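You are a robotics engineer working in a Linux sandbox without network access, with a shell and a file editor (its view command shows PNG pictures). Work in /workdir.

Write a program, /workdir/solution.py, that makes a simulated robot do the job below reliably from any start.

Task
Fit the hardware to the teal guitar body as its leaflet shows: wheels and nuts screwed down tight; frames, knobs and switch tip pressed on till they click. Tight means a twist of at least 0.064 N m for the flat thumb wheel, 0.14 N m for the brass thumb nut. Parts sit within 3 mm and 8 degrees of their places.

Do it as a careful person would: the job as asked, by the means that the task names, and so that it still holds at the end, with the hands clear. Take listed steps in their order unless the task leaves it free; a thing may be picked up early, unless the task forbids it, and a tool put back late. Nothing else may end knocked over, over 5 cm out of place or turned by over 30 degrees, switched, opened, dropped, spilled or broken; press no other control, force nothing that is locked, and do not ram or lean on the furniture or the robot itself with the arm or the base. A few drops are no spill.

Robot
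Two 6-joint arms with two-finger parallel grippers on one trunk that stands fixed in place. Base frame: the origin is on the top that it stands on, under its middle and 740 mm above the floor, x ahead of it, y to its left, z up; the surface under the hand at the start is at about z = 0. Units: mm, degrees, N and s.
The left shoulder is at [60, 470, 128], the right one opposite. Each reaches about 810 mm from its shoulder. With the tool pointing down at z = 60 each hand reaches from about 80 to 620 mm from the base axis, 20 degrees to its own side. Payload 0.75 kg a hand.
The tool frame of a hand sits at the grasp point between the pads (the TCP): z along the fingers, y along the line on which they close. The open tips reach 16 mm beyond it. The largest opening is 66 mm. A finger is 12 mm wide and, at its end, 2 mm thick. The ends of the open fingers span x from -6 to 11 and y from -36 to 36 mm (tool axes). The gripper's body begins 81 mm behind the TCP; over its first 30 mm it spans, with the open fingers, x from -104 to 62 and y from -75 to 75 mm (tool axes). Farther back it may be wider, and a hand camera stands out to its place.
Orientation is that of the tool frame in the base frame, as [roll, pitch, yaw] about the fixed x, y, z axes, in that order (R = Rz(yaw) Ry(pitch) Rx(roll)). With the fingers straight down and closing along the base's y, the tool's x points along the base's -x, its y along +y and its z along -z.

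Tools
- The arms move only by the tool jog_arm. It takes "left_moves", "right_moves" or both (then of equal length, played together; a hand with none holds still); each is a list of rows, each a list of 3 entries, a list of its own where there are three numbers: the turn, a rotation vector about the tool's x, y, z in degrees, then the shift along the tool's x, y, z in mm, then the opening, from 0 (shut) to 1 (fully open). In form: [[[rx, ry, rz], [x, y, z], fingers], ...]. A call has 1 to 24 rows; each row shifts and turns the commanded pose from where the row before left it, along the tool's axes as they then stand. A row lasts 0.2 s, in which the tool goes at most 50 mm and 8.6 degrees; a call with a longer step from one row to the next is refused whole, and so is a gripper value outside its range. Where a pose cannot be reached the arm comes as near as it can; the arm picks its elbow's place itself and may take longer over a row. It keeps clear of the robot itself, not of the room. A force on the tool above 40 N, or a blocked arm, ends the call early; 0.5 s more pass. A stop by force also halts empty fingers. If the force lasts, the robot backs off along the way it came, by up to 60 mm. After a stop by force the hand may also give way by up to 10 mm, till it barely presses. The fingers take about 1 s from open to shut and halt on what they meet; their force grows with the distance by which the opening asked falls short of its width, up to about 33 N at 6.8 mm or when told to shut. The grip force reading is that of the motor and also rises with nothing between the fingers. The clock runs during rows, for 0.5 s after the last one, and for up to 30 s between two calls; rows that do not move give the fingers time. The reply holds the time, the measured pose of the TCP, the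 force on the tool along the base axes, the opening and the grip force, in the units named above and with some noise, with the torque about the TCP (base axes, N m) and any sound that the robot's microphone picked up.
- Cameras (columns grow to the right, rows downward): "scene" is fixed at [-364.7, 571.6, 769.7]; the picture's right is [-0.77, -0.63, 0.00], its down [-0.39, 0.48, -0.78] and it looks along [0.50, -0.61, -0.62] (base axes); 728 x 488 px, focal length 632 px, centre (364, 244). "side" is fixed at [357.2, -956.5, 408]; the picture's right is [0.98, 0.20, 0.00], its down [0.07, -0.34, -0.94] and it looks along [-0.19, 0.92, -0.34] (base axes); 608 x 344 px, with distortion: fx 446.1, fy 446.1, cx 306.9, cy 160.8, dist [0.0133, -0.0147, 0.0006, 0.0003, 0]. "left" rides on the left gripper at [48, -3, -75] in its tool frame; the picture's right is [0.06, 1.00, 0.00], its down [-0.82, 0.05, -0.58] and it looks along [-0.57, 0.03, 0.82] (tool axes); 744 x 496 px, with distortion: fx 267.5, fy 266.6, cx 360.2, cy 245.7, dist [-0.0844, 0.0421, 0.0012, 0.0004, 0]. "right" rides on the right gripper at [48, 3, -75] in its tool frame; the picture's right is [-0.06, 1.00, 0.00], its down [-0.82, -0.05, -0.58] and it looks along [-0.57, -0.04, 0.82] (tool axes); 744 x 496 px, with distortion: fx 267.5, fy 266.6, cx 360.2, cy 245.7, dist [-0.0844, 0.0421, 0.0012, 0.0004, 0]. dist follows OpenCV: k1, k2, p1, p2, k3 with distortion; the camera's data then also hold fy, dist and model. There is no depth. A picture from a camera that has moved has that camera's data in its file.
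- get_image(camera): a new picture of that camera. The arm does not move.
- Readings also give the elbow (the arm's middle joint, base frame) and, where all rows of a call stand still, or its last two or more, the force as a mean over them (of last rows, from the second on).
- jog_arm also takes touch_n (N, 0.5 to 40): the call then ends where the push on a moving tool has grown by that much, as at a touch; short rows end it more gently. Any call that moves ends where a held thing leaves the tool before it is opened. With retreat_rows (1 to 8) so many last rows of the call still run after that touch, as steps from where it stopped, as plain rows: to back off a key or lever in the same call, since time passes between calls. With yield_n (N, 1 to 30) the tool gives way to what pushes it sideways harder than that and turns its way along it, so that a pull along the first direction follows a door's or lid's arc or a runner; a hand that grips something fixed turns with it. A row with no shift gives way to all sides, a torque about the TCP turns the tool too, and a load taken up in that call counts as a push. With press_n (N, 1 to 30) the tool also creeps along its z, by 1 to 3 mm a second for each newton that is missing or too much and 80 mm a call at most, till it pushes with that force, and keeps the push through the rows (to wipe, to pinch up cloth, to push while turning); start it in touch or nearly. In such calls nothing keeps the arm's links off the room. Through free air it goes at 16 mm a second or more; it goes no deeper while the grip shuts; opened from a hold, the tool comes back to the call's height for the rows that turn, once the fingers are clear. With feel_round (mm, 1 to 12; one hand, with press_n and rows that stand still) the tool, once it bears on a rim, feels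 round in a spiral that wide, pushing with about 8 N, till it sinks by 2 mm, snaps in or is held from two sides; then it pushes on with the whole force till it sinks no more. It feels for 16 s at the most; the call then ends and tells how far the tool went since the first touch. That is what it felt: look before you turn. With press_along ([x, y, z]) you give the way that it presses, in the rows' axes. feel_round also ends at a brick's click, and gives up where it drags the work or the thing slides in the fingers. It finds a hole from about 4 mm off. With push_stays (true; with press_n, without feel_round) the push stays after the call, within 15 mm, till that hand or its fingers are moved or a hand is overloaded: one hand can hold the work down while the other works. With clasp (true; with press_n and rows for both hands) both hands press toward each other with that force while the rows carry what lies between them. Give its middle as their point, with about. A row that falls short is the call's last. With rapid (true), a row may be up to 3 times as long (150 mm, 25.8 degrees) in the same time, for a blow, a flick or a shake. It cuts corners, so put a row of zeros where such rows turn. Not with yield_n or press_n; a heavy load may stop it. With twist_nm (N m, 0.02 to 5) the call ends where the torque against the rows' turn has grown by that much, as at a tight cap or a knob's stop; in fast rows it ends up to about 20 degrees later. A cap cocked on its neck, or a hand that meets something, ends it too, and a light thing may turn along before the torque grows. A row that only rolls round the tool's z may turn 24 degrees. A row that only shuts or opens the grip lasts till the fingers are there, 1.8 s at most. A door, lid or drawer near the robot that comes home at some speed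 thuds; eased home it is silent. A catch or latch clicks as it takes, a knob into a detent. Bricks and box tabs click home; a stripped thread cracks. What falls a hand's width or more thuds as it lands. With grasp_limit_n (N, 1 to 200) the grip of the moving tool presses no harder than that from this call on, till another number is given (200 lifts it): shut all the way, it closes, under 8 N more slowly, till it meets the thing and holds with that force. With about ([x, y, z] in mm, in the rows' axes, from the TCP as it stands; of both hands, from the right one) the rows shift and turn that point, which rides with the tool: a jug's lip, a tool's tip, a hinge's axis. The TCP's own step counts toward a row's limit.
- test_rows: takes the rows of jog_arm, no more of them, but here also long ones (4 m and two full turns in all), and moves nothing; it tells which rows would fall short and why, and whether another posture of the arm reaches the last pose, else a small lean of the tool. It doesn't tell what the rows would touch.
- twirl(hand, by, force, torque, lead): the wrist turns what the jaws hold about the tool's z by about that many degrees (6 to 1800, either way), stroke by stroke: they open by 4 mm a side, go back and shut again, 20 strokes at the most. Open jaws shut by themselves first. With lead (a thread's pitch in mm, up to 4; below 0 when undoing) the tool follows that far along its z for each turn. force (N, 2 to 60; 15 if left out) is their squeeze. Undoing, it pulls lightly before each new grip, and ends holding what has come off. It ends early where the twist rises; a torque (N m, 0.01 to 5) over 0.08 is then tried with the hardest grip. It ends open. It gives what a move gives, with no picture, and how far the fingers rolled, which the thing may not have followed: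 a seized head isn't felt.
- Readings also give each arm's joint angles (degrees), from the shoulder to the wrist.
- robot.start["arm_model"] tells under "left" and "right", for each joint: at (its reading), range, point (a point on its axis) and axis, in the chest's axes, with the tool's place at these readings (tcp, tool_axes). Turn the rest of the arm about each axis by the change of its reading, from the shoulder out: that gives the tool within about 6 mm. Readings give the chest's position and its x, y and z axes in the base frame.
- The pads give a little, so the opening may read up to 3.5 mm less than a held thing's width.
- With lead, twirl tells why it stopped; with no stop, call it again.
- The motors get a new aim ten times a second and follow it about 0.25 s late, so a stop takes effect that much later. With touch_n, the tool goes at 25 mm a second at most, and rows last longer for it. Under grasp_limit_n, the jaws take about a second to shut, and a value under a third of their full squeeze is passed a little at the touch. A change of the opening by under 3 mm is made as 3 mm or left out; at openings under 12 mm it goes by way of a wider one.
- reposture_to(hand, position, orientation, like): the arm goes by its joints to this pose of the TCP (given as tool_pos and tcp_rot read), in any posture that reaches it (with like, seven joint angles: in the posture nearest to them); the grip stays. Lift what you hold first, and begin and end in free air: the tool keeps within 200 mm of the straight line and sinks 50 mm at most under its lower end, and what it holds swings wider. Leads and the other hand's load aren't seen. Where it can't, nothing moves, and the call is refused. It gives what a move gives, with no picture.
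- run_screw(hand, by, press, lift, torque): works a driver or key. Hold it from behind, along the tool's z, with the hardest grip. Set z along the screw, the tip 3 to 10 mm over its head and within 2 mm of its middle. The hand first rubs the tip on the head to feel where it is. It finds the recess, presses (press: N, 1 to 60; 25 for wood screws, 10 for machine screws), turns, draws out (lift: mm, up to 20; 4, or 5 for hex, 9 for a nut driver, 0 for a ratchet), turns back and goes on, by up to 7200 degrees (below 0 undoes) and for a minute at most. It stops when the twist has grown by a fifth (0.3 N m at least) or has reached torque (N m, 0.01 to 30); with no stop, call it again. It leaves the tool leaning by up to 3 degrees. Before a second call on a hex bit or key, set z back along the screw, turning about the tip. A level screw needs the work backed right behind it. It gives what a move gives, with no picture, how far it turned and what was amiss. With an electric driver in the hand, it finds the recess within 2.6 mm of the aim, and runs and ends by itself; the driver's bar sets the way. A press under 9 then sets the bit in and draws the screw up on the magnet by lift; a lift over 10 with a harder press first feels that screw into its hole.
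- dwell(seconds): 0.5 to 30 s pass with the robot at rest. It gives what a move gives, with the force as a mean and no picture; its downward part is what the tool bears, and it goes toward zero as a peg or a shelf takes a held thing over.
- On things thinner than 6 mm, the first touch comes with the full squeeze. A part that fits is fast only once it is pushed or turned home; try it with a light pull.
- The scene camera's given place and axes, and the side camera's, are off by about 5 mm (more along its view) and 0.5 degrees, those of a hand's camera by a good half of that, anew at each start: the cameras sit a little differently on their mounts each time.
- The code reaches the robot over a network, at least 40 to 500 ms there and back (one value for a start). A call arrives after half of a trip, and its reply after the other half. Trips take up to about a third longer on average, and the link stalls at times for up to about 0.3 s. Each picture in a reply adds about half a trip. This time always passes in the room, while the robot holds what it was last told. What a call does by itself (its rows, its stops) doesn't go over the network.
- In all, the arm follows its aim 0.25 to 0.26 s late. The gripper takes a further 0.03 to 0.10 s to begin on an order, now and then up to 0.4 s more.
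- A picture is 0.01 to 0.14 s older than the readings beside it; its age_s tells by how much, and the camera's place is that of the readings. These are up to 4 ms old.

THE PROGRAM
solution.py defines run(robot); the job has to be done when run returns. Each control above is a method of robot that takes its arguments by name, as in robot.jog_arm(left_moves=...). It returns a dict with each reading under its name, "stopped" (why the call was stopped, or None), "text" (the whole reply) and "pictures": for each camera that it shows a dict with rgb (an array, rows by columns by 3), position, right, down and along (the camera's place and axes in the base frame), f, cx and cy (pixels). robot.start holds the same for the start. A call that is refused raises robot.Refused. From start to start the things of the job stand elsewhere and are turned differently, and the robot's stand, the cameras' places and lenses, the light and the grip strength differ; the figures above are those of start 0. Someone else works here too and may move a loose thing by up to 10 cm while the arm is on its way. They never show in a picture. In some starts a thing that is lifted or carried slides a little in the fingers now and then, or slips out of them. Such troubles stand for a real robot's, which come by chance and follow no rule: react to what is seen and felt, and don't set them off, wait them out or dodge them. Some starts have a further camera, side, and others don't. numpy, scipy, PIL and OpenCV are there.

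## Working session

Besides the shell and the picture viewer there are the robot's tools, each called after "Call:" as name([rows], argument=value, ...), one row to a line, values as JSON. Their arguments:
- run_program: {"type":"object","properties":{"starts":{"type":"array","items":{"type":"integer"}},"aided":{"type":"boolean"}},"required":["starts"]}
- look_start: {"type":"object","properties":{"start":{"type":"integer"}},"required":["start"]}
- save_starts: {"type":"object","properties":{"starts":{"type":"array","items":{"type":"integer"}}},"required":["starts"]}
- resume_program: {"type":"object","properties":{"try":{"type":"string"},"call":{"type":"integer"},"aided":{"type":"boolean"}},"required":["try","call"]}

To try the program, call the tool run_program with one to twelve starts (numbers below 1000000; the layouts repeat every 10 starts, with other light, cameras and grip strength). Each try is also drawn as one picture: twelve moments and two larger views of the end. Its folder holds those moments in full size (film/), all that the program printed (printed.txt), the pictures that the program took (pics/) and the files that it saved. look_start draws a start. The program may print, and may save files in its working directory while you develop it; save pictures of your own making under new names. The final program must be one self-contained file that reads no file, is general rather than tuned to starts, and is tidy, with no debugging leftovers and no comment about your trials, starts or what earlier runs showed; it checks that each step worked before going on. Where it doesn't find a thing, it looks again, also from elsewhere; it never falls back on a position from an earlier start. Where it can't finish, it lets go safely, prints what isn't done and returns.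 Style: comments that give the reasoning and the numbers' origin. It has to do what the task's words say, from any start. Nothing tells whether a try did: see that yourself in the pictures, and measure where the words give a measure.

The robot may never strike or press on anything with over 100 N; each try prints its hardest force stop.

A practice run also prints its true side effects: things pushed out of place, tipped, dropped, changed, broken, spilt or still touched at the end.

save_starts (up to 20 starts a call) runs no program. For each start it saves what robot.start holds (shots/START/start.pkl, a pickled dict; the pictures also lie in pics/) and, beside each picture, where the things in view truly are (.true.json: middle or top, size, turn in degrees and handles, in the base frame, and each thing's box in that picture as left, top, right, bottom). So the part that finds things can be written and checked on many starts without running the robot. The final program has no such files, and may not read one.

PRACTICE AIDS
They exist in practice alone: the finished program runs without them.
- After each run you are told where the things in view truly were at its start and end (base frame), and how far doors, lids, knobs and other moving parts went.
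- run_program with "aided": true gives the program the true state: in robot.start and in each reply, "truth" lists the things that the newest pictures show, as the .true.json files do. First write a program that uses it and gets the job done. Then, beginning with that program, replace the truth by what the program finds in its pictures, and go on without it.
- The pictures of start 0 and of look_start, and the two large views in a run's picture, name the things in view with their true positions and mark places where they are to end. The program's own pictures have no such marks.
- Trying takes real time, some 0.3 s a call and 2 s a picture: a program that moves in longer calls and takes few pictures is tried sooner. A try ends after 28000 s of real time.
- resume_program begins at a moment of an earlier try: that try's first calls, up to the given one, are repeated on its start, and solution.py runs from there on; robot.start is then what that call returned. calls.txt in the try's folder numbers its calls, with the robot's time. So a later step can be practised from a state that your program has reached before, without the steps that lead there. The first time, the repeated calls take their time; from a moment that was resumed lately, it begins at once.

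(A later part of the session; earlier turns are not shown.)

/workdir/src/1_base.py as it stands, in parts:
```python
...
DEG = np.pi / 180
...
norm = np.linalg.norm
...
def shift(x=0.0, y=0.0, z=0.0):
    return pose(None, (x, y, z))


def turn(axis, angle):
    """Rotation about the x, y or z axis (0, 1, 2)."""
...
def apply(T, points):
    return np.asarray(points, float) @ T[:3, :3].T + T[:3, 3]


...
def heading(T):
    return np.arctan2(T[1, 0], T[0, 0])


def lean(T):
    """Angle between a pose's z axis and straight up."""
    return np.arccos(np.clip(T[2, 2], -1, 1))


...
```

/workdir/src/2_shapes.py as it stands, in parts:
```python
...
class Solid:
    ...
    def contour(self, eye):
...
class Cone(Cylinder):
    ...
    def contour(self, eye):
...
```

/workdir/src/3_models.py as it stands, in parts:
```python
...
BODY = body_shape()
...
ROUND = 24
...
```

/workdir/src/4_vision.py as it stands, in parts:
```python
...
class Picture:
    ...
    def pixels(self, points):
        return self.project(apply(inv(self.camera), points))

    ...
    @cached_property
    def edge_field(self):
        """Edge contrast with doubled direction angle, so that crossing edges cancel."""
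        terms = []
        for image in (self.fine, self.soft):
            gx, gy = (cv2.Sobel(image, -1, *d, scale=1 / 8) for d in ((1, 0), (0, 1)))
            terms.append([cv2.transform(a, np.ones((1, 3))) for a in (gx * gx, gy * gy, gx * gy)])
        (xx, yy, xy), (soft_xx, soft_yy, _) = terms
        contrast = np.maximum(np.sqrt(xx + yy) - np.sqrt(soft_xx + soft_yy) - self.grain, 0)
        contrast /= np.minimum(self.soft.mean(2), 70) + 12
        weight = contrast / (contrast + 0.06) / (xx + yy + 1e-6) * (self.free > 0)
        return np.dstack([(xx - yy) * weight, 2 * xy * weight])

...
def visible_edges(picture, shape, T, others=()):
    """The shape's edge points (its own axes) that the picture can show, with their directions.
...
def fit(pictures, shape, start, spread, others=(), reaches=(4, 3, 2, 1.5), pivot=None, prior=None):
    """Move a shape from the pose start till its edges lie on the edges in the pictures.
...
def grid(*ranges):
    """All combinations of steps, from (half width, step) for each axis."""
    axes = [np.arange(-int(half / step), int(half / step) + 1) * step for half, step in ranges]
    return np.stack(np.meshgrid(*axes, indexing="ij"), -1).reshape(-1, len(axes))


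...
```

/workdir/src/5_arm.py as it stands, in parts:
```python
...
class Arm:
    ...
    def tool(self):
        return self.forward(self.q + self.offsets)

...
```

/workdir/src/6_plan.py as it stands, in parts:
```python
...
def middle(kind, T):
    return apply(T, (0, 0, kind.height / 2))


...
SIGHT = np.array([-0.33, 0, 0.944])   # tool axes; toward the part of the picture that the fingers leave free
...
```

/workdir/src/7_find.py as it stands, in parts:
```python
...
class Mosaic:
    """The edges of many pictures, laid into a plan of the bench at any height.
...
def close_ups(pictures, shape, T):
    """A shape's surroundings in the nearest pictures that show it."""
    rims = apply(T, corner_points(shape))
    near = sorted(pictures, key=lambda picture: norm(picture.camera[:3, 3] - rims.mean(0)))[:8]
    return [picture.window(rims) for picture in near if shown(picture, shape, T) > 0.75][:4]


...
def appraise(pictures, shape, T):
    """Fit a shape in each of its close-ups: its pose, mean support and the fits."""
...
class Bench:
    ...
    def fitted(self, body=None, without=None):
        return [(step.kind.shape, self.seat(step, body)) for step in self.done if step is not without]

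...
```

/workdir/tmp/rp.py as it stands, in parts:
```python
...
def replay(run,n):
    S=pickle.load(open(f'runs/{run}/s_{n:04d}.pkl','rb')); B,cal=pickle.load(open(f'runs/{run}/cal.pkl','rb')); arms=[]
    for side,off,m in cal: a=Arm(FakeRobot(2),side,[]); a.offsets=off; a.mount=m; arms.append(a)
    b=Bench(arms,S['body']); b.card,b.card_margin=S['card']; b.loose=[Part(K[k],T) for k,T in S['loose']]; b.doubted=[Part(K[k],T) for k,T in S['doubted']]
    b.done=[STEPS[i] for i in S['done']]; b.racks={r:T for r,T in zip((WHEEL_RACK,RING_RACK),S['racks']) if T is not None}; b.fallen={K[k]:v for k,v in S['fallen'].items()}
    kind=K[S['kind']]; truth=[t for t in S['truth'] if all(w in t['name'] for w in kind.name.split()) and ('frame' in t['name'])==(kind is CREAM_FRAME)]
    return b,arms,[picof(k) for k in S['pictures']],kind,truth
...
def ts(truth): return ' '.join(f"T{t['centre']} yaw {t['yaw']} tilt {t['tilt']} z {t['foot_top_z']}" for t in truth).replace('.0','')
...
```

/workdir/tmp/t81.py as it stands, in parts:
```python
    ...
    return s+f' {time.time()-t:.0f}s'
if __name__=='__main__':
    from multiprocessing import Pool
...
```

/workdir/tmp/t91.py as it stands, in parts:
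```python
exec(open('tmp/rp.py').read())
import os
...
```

```bash
cd /workdir; cat > tmp/t92.py <<'E'
exec(open('tmp/rp.py').read())
def unexplained(picture, things):
    picture = copy(picture); picture.free = picture.free.copy()
    for i,(shape, T) in enumerate(things):
        points = visible_edges(picture, shape, T, things[:i]+things[i+1:])[0]
        for u, v in picture.pixels(apply(T, points)).round().astype(int):
            cv2.circle(picture.free, (int(u), int(v)), 3, 0, -1)
    picture.__dict__.pop('edge_field',None)
    return picture
def leaning(self, kind, point, count):
    cell = np.array([2 * self.CELL, 2 * self.CELL, 4])
    first = ((point[:2] - 200 - self.corner) / self.CELL).astype(int).clip(0)
    area = np.s_[first[0]:first[0] + 268:2, first[1]:first[1] + 268:2]
    corner = np.r_[self.corner + first * self.CELL, -12]
    angles = np.arange(12) * np.pi / 6
    stack = np.array([[cv2.dilate(np.cos(a) * plan[0] + np.sin(a) * plan[1], np.ones((2, 2)))[area] for a in angles]
                      for plan in map(self.plan, corner[2] + cell[2] * np.arange(29))])
    stack = np.ascontiguousarray((stack.transpose(1, 2, 3, 0).clip(0) * 1000).astype(np.int16))
    points, directions = kind.shape.contour(np.array((0, 0, 1e4)), smallest=8)
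    top = np.abs(points[:, 2] - np.percentile(points[:, 2], 60)) < 3.5
    every = top.sum() // 48 + 1
    points, directions = points[top][::every], directions[top][::every]
    height = points[:, 2].mean(); points = points - (0, 0, height)
    across = points[:, :2] / np.abs(points[:, :2]).max(0)
    sides = np.c_[across, -across].argmax(1)
    margin = np.array([18, 18, 6]); size = stack.shape[1:] - 2 * margin
    turns = [turn(2, yaw) @ turn(0, a) @ turn(1, b) for yaw in np.arange(0, 2 * np.pi / kind.spins, 5 * DEG) for a, b in grid((30 * DEG, 10 * DEG), (36 * DEG, 18 * DEG))] if kind.spins < ROUND else [turn(2, yaw*DEG) @ turn(0, a*DEG) for yaw in range(0,360,30) for a in (10,20,30)]
    best, which = np.zeros(size, np.int16), np.zeros(size, int)
    for n, R in enumerate(turns):
        starts = (np.round(apply(R, points) / cell).astype(int) + margin).clip(0, 2 * margin)
        bins = np.round(np.angle((apply(R, directions)[:, :2] @ (1, 1j)) ** 2) / (np.pi / 6)).astype(int) % 12
        sums = np.zeros((4, *size), np.int16)
        for side, b, (i, j, k) in zip(sides, bins, starts):
            sums[side] += stack[b, i:i + size[0], j:j + size[1], k:k + size[2]]
        sums //= np.bincount(sides, minlength=4).clip(1).astype(np.int16)[:, None, None, None]
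        merit = sums.sum(0, dtype=np.int16) + 2 * sums.min(0)
        better = merit > best
        best[better], which[better] = merit[better], n
    found = []
    for _ in range(count):
        i, j, k = np.unravel_index(best.argmax(), size)
        found.append((best[i, j, k], shift(*corner + cell * (margin + (i, j, k))) @ turns[which[i, j, k]] @ shift(z=-height)))
        best[max(i - 2, 0):i + 3, max(j - 2, 0):j + 3, max(k - 2, 0):k + 3] = 0
    return found
CASES=[(170,200),(170,822),(170,1905),(170,2036),(171,697),(171,1872),(172,1294),(174,1481),(175,249),(175,453),(177,1964),(178,264),(178,504),(178,1072),(178,2056),(179,689),(179,2047)]
if __name__=='__main__':
  for run,n in CASES[int(sys.argv[1])::2]:
    b,arms,P,kind,truth=replay(f'036_start{run}',n); print(run,n,kind.name,ts(truth))
    things=[(BODY,b.body)]+b.fitted()+[(p.kind.shape,p.pose) for p in b.loose]+list(b.racks.items())
    t0=time.time(); Q=[unexplained(p,things) for p in P]; t1=time.time()
    centre=np.mean([apply(p.camera,(0,0,0))+215*p.tool[:3,:3]@SIGHT for p in P],0)
    C=leaning(Mosaic(Q),kind,centre,6); t2=time.time()
    for m,T in C:
        W=close_ups(P,kind.shape,T)
        f=fit(W,kind.shape,T,(3,3,4,.15,.15,.08),things,(5,4,3,2,1.5),shift(*middle(kind,T)))
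        T2,s,fits=appraise(P,kind.shape,f.pose)
        err=min([norm(middle(kind,T2)-t['centre']) for t in truth])
        print('   %d'%m,middle(kind,T2).round(),'lean %.0f yaw %.0f'%(lean(T2)/DEG,heading(T2)/DEG),'joint %.2f s %.2f n %d err %.0f'%(f.support/kind.clarity,s/kind.clarity,len(fits),err),'<==' if err<7 else '')
    print('   t %.1f %.1f %.1f'%(t1-t0,t2-t1,time.time()-t2),flush=True)
E
export OMP_NUM_THREADS=1; (python3 tmp/t92.py 0 > tmp/o0.txt 2>&1 &  python3 tmp/t92.py 1 > tmp/o1.txt 2>&1; wait); cat tmp/o0.txt tmp/o1.txt
```

```text
170 200 silver pickup T[330, 13, 58] yaw 137 tilt 162 z [30, 86]
   1866 [328.   8.  56.] lean 24 yaw 139 joint 0.44 s 0.53 n 3 err 6 <==
   1594 [328.   8.  56.] lean 24 yaw 139 joint 0.45 s 0.53 n 3 err 6 <==
   1503 [339.  13.  41.] lean 27 yaw 138 joint 0.28 s 0.38 n 3 err 19 
   1298 [339.  12.  35.] lean 35 yaw 138 joint 0.27 s 0.33 n 3 err 25 
   1280 [333. -59.  13.] lean 10 yaw 87 joint 0.41 s 0.42 n 1 err 85 
   1198 [339. -68.   1.] lean 19 yaw 89 joint 0.34 s 0.35 n 1 err 99 
   t 0.2 3.0 0.5
170 1905 switch ring T[446, 194, 6] yaw -78 tilt 8 z [1, 10]
   1541 [441. 191.   6.] lean 9 yaw -0 joint 1.12 s 1.19 n 4 err 6 <==
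   971 [326. 102.  58.] lean 32 yaw -61 joint 0.31 s 0.39 n 1 err 160 
   969 [326. 103.  71.] lean 30 yaw -60 joint 0.29 s 0.33 n 1 err 164 
   968 [441. 191.   7.] lean 9 yaw 30 joint 1.10 s 1.17 n 4 err 6 <==
   962 [325. 100.  48.] lean 27 yaw -59 joint 0.35 s 0.35 n 1 err 159 
   955 [321.  98.  32.] lean 18 yaw -60 joint 0.40 s 0.40 n 1 err 160 
   t 0.2 0.6 0.3
171 697 pickup frame T[558, 315, 5] yaw 170 tilt 0 z [0, 9] T[356, -14, 55] yaw 99 tilt 17 z [42, 68]
   2084 [362. -12.  54.] lean 17 yaw 99 joint 0.75 s 1.09 n 4 err 6 <==
   1953 [363. -12.  44.] lean 20 yaw 99 joint 0.48 s 0.50 n 4 err 13 
   1932 [364.  -9.  33.] lean 13 yaw 100 joint 0.36 s 0.51 n 4 err 24 
   1735 [362. -12.  58.] lean 16 yaw 101 joint 0.52 s 0.78 n 4 err 7 <==
   1622 [372.  -5.  31.] lean 19 yaw 97 joint 0.42 s 0.59 n 4 err 30 
   1528 [353. -13.  52.] lean 9 yaw 98 joint 0.45 s 0.57 n 4 err 4 <==
   t 0.2 3.3 0.9
172 1294 pickguard T[452, 243, 4] yaw -95 tilt 11 z [-2, 11]
   2058 [453. 240.   4.] lean 10 yaw -5 joint 0.91 s 1.05 n 4 err 3 <==
   1541 [453. 240.   4.] lean 10 yaw -5 joint 0.92 s 1.05 n 4 err 3 <==
   1403 [453. 240.   4.] lean 11 yaw -5 joint 0.91 s 1.05 n 4 err 3 <==
   1400 [452. 251.   9.] lean 24 yaw -10 joint 0.36 s 0.61 n 4 err 9 
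   1332 [328.  28.  27.] lean 41 yaw -80 joint 0.00 s 0.34 n 2 err 249 
   1294 [505.  76.  66.] lean 30 yaw 39 joint 0.44 s 0.37 n 1 err 186 
   t 0.2 6.3 0.5
175 249 black pickup T[392, 327, 25] yaw -118 tilt 14 z [0, 50]
   2303 [395. 321.  24.] lean 16 yaw 61 joint 0.97 s 1.11 n 4 err 7 
   2163 [395. 321.  24.] lean 15 yaw 61 joint 0.97 s 1.11 n 4 err 7 
   2009 [395. 321.  24.] lean 15 yaw 61 joint 0.98 s 1.11 n 4 err 7 
   1700 [391. 332.   3.] lean 27 yaw 58 joint 0.30 s 0.42 n 4 err 22 
   1614 [397. 317.  49.] lean 29 yaw 61 joint 0.26 s 0.45 n 4 err 26 
   1478 [403. 327.   0.] lean 25 yaw 65 joint 0.27 s 0.33 n 4 err 27 
   t 0.2 3.0 0.9
177 1964 switch ring T[454, 232, 9] yaw -92 tilt 24 z [0, 18]
   2076 [453. 237.   7.] lean 21 yaw -29 joint 1.17 s 1.20 n 4 err 5 <==
   1490 [453. 237.   7.] lean 21 yaw -90 joint 1.17 s 1.18 n 4 err 5 <==
   1076 [449. 237.  34.] lean 37 yaw -29 joint 0.39 s 0.48 n 4 err 26 
   985 [547. 102.  56.] lean 31 yaw 58 joint 0.65 s 0.80 n 2 err 166 
   952 [552. 101.  44.] lean 31 yaw 90 joint 0.77 s 0.75 n 2 err 167 
   911 [571.  82.  23.] lean 36 yaw 90 joint 0.75 s 0.77 n 2 err 190 
   t 0.3 0.6 0.4
178 504 pickup frame T[356, 57, 57] yaw -87 tilt 19 z [42, 72] T[375, 326, 5] yaw 6 tilt 0 z [0, 9]
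   2186 [357.  53.  56.] lean 19 yaw 93 joint 1.10 s 1.13 n 4 err 4 <==
   2120 [357.  53.  56.] lean 19 yaw 93 joint 1.10 s 1.12 n 4 err 4 <==
   1973 [358.  52.  48.] lean 18 yaw 93 joint 0.55 s 0.67 n 4 err 11 
   1837 [354.  55.  51.] lean 37 yaw 102 joint 0.30 s 0.49 n 4 err 7 <==
   1809 [350.  53.  71.] lean 39 yaw 105 joint 0.37 s 0.48 n 4 err 15 
   1654 [366.  56.  37.] lean 16 yaw 93 joint 0.46 s 0.81 n 4 err 23 
   t 0.2 3.1 0.9
178 2056 pickguard T[430, 335, 5] yaw -64 tilt 9 z [0, 9]
   1478 [437. 332.   3.] lean 7 yaw 25 joint 1.05 s 1.05 n 4 err 7 
   1368 [348. 109.  16.] lean 25 yaw -90 joint 0.39 s 0.42 n 1 err 241 
   1350 [550. 107.  39.] lean 49 yaw 76 joint 0.32 s 0.38 n 1 err 260 
   1339 [481. 131.  12.] lean 39 yaw -9 joint 0.57 s 0.55 n 1 err 210 
   1270 [539. 117.  46.] lean 48 yaw 71 joint 0.41 s 0.34 n 1 err 247 
   1269 [437. 332.   3.] lean 8 yaw 25 joint 1.05 s 1.05 n 4 err 7 
   t 0.2 5.9 0.3
179 2047 pickguard T[337, 157, 17] yaw -100 tilt 18 z [-1, 34]
   1949 [331. 155.  18.] lean 18 yaw -10 joint 0.82 s 1.03 n 3 err 6 <==
   1707 [363.  39.  67.] lean 19 yaw -37 joint 0.63 s 0.64 n 2 err 130 
   1636 [385.  35.  38.] lean 52 yaw 156 joint 0.42 s 0.59 n 3 err 133 
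   1584 [368.  39.  63.] lean 18 yaw -36 joint 0.60 s 0.63 n 2 err 130 
   1559 [332. 155.  18.] lean 18 yaw -10 joint 0.82 s 1.03 n 3 err 6 <==
   1548 [377.  38.  46.] lean 31 yaw 158 joint 0.54 s 0.45 n 2 err 129 
   t 0.2 6.5 0.4
170 822 pickup frame T[305, 83, 49] yaw 149 tilt 8 z [38, 60] T[368, 211, 8] yaw 90 tilt 176 z [0, 16]
   2312 [300.  80.  49.] lean 8 yaw 149 joint 0.95 s 1.03 n 4 err 6 <==
   2074 [301.  81.  34.] lean 17 yaw 150 joint 0.43 s 0.61 n 4 err 16 
   1917 [300.  80.  50.] lean 10 yaw 148 joint 0.57 s 1.01 n 4 err 6 <==
   1866 [301.  80.  34.] lean 5 yaw 149 joint 0.52 s 0.72 n 4 err 16 
   1667 [301.  81.  36.] lean 30 yaw 150 joint 0.46 s 0.49 n 4 err 13 
   1661 [297.  77.  72.] lean 35 yaw 157 joint 0.30 s 0.40 n 4 err 25 
   t 0.2 3.1 0.9
170 2036 pickguard T[380, 168, 23] yaw -103 tilt 26 z [0, 46]
   1773 [377. 165.  22.] lean 25 yaw -11 joint 0.91 s 1.02 n 4 err 4 <==
   1687 [377. 165.  22.] lean 25 yaw -11 joint 0.90 s 1.02 n 4 err 4 <==
   1572 [300.  75.  39.] lean 30 yaw 150 joint 0.40 s 0.45 n 4 err 124 
   1544 [298.  77.  54.] lean 34 yaw 150 joint 0.35 s 0.42 n 4 err 127 
   1461 [299.  73.  30.] lean 30 yaw 151 joint 0.33 s 0.42 n 4 err 125 
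   1452 [303.  84.  53.] lean 37 yaw -34 joint 0.30 s 0.36 n 4 err 118 
   t 0.2 5.9 0.6
171 1872 pickguard T[407, 223, 5] yaw -83 tilt 9 z [0, 10]
   1979 [412. 224.   6.] lean 8 yaw 8 joint 0.83 s 1.05 n 4 err 5 <==
   1409 [412. 224.   6.] lean 8 yaw 8 joint 0.87 s 1.05 n 4 err 5 <==
   1333 [412. 224.   6.] lean 8 yaw 8 joint 0.84 s 1.05 n 4 err 5 <==
   1322 [406. 238.  14.] lean 41 yaw 10 joint 0.28 s 0.43 n 4 err 17 
   1313 [412. 224.   6.] lean 8 yaw 8 joint 0.82 s 1.05 n 4 err 5 <==
   1281 [352.  38.  58.] lean 18 yaw 61 joint 0.24 s 0.34 n 3 err 200 
   t 0.2 6.3 0.6
174 1481 pickguard T[515, 334, 15] yaw -121 tilt 8 z [6, 23]
   2178 [520. 328.  11.] lean 9 yaw -31 joint 0.88 s 1.05 n 4 err 9 
   2058 [520. 328.  11.] lean 8 yaw -31 joint 0.87 s 1.05 n 4 err 9 
   1702 [376. 118.  41.] lean 21 yaw -32 joint 0.38 s 0.38 n 1 err 258 
   1616 [520. 328.  11.] lean 9 yaw -31 joint 0.88 s 1.05 n 4 err 9 
   1613 [381. 125.  42.] lean 18 yaw 156 joint 0.30 s 0.30 n 1 err 249 
   1568 [520. 329.  13.] lean 3 yaw -33 joint 0.63 s 0.75 n 4 err 7 
   t 0.2 5.8 0.5
175 453 pickup frame T[362, -41, 59] yaw -82 tilt 17 z [42, 75] T[340, 28, 47] yaw 90 tilt 0 z [42, 51]
   2252 [359. -45.  58.] lean 16 yaw 97 joint 0.99 s 1.08 n 4 err 5 <==
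   2076 [342.  35.  22.] lean 6 yaw 87 joint 1.25 s 0.62 n 2 err 26 
   2073 [340.  26.  38.] lean 2 yaw 90 joint 1.25 s 0.74 n 2 err 9 
   2063 [363. -47.  48.] lean 15 yaw 97 joint 0.46 s 0.74 n 4 err 12 
   2015 [337.  25.  48.] lean 10 yaw 92 joint 0.95 s 0.70 n 2 err 4 <==
   1930 [338.  35.  19.] lean 20 yaw 85 joint 0.33 s 0.48 n 1 err 29 
   t 0.2 3.1 0.5
178 264 black pickup T[270, 49, 64] yaw 124 tilt 22 z [41, 87]
   1969 [270.  46.  63.] lean 22 yaw 124 joint 0.94 s 1.07 n 4 err 3 <==
   1298 [274.  43.  54.] lean 3 yaw 123 joint 0.28 s 0.50 n 4 err 13 
   1182 [268.  43.  62.] lean 24 yaw 123 joint 0.23 s 0.32 n 4 err 7 <==
   1099 [336.  29.  33.] lean 23 yaw 83 joint 0.21 s 0.36 n 4 err 75 
   1049 [338.  30.  20.] lean 30 yaw 80 joint 0.25 s 0.27 n 4 err 84 
   1030 [336.  29.  35.] lean 20 yaw 88 joint 0.30 s 0.39 n 4 err 75 
   t 0.2 2.7 0.8
178 1072 pickup frame T[354, 71, 55] yaw -85 tilt 19 z [42, 68] T[376, -6, 55] yaw -68 tilt 21 z [42, 67]
   2124 [375. -10.  55.] lean 21 yaw 111 joint 0.90 s 1.05 n 4 err 4 <==
   1935 [381.  -3.  38.] lean 24 yaw 111 joint 0.43 s 0.55 n 4 err 18 
   1801 [356.  67.  56.] lean 18 yaw 90 joint 0.00 s 0.00 n 0 err 4 <==
   1715 [372.  -9.  61.] lean 18 yaw 110 joint 0.28 s 0.38 n 4 err 7 
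   1699 [356.  76.  44.] lean 18 yaw 95 joint 0.00 s 0.00 n 0 err 13 
   1691 [385.  -2.  29.] lean 29 yaw 97 joint 0.32 s 0.40 n 4 err 28 
   t 0.2 3.4 0.6
179 689 pickup frame T[372, 38, 58] yaw -26 tilt 15 z [42, 74] T[340, 28, 47] yaw 89 tilt 0 z [42, 51]
   2240 [365.  36.  57.] lean 14 yaw 154 joint 0.97 s 1.17 n 4 err 7 
   2158 [360.  37.  70.] lean 22 yaw 151 joint 0.43 s 0.64 n 4 err 17 
   2053 [371.  37.  38.] lean 3 yaw 156 joint 0.45 s 0.58 n 4 err 20 
   1940 [370.  37.  38.] lean 6 yaw 156 joint 0.44 s 0.60 n 4 err 21 
   1804 [334.  26.  58.] lean 37 yaw 82 joint 0.30 s 0.43 n 4 err 13 
   1750 [361.  31.  63.] lean 23 yaw 149 joint 0.35 s 0.50 n 4 err 14 
   t 0.2 3.2 0.9
```

```bash
cd /workdir; cat src/1_base.py | sed -n 1,80p; cat dev/all.py dev/fall.py; cat tmp/sub.py
```

```text
"""Fit the hardware to the guitar body, in the order of its leaflet.

Units are mm, N and radians; poses are 4x4 matrices in the base frame.
"""
import re
from collections import namedtuple
from copy import copy
from functools import cached_property, lru_cache
from itertools import product

import cv2
import numpy as np
from scipy.interpolate import CubicSpline
from scipy.spatial.transform import Rotation

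DEG = np.pi / 180
inv = np.linalg.inv
norm = np.linalg.norm


# ---------------------------------------------------------------- poses

def pose(rotation=None, position=(0, 0, 0)):
    T = np.eye(4)
    if rotation is not None:
        T[:3, :3] = rotation
    T[:3, 3] = position
    return T


def shift(x=0.0, y=0.0, z=0.0):
    return pose(None, (x, y, z))


def turn(axis, angle):
    """Rotation about the x, y or z axis (0, 1, 2)."""
    i, j = (axis + 1) % 3, (axis + 2) % 3
    T = np.eye(4)
    T[i, i] = T[j, j] = np.cos(angle)
    T[j, i] = np.sin(angle)
    T[i, j] = -T[j, i]
    return T


def from_vector(v):
    """Pose from a shift and a rotation vector."""
    return pose(cv2.Rodrigues(np.array(v[3:], float))[0], v[:3])


def to_vector(T):
    return np.r_[T[:3, 3], Rotation.from_matrix(T[:3, :3]).as_rotvec()]


def apply(T, points):
    return np.asarray(points, float) @ T[:3, :3].T + T[:3, 3]


def wrap(angle, period=2 * np.pi):
    return (angle + period / 2) % period - period / 2


def heading(T):
    return np.arctan2(T[1, 0], T[0, 0])


def lean(T):
    """Angle between a pose's z axis and straight up."""
    return np.arccos(np.clip(T[2, 2], -1, 1))


def flat(T):
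    """Whether a pose is upright or upside down."""
    return abs(T[2, 2]) > np.cos(8 * DEG)


def standing(x, y, z, yaw=0.0):
    return shift(x, y, z) @ turn(2, yaw)


DOWN = turn(1, np.pi)   # fingers down, closing along y, camera on the robot's side
def main(robot):
    job = Job(robot)
    try: job.run()
    finally:
        if job.bench: pickle.dump((job.bench.body, [(a.side, a.offsets, a.mount) for a in job.arms]), open('cal.pkl', 'wb'))
run = dev(main)
# recovery test: every step's part is let fall once, at a random moment of its carry
def main(robot):
    job = Job(robot); dropped = set(); go = job.go; now = [None]
    rng = np.random.default_rng(int(abs(robot.start['right_tool_pos'][0]) * 10 + abs(robot.start['left_force'][0]) * 1000))
    def going(arm, T):
        i = STEPS.index(now[0]) if now[0] else None
        if not job.held or i in dropped or i not in WHICH: return go(arm, T)
        dropped.add(i)
        def play(aims, rest=1, pace=42.0):
            del arm.play
            steps = [arm.aim]
            for aim in aims: steps += arm.split(steps[-1], aim, pace)
            k = int(rng.uniform(0.35, 1.0) * len(steps)); steps = steps[:max(k, 4)]
            if len(steps) > 25: arm.send(arm.rows(steps[:-24]), steps[-25]); steps = steps[-25:]
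            rows = arm.rows(steps)
            for r in rows[-2:]: r[2] = min((job.span + 10) / 66, 1)
            arm.opening = min(job.span + 10, 66)
            arm.send(rows, steps[-1]); arm.set_fingers(0); arm.look()
            note('DROP', fmt(arm.tool @ DOWN), truth_of(now[0].kind, arm.tool))
            raise Trouble('dropped')
        arm.play = play
        return go(arm, T)
    job.go = going
    try:
        job.persist(job.survey, 3)
        job.persist(lambda: job.bench.find_parts(job.scan()), 3)
        for step in STEPS[:max(WHICH) + 1]:
            now[0] = step
            try: job.persist(lambda: job.mount(step), 6)
            except Trouble as t:
                note('FAILED', t); print('failed', STEPS.index(step), t)
                now[0] = None; job.persist(job.withdraw, 3)
                job.bench.done.append(step); job.placed, job.thread, job.lost = False, None, None
                if STOP: break
        job.persist(job.withdraw, 3)
    finally:
        if job.bench: pickle.dump((job.bench.body, [(a.side, a.offsets, a.mount) for a in job.arms]), open('cal.pkl', 'wb'))
WHICH = range(17); STOP = False
run = dev(main)
import os; os.chdir('/workdir')
def sub(p,*pairs):
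    s=open(p).read()
    for a,b in zip(pairs[::2],pairs[1::2]):
        if isinstance(a,tuple):
            i=s.index(a[0]); j=s.index(a[1],i) if a[1] else len(s); s=s[:i]+b+s[j:]
        else:
            assert a in s,a; s=s.replace(a,b)
    open(p,'w').write(s)
```

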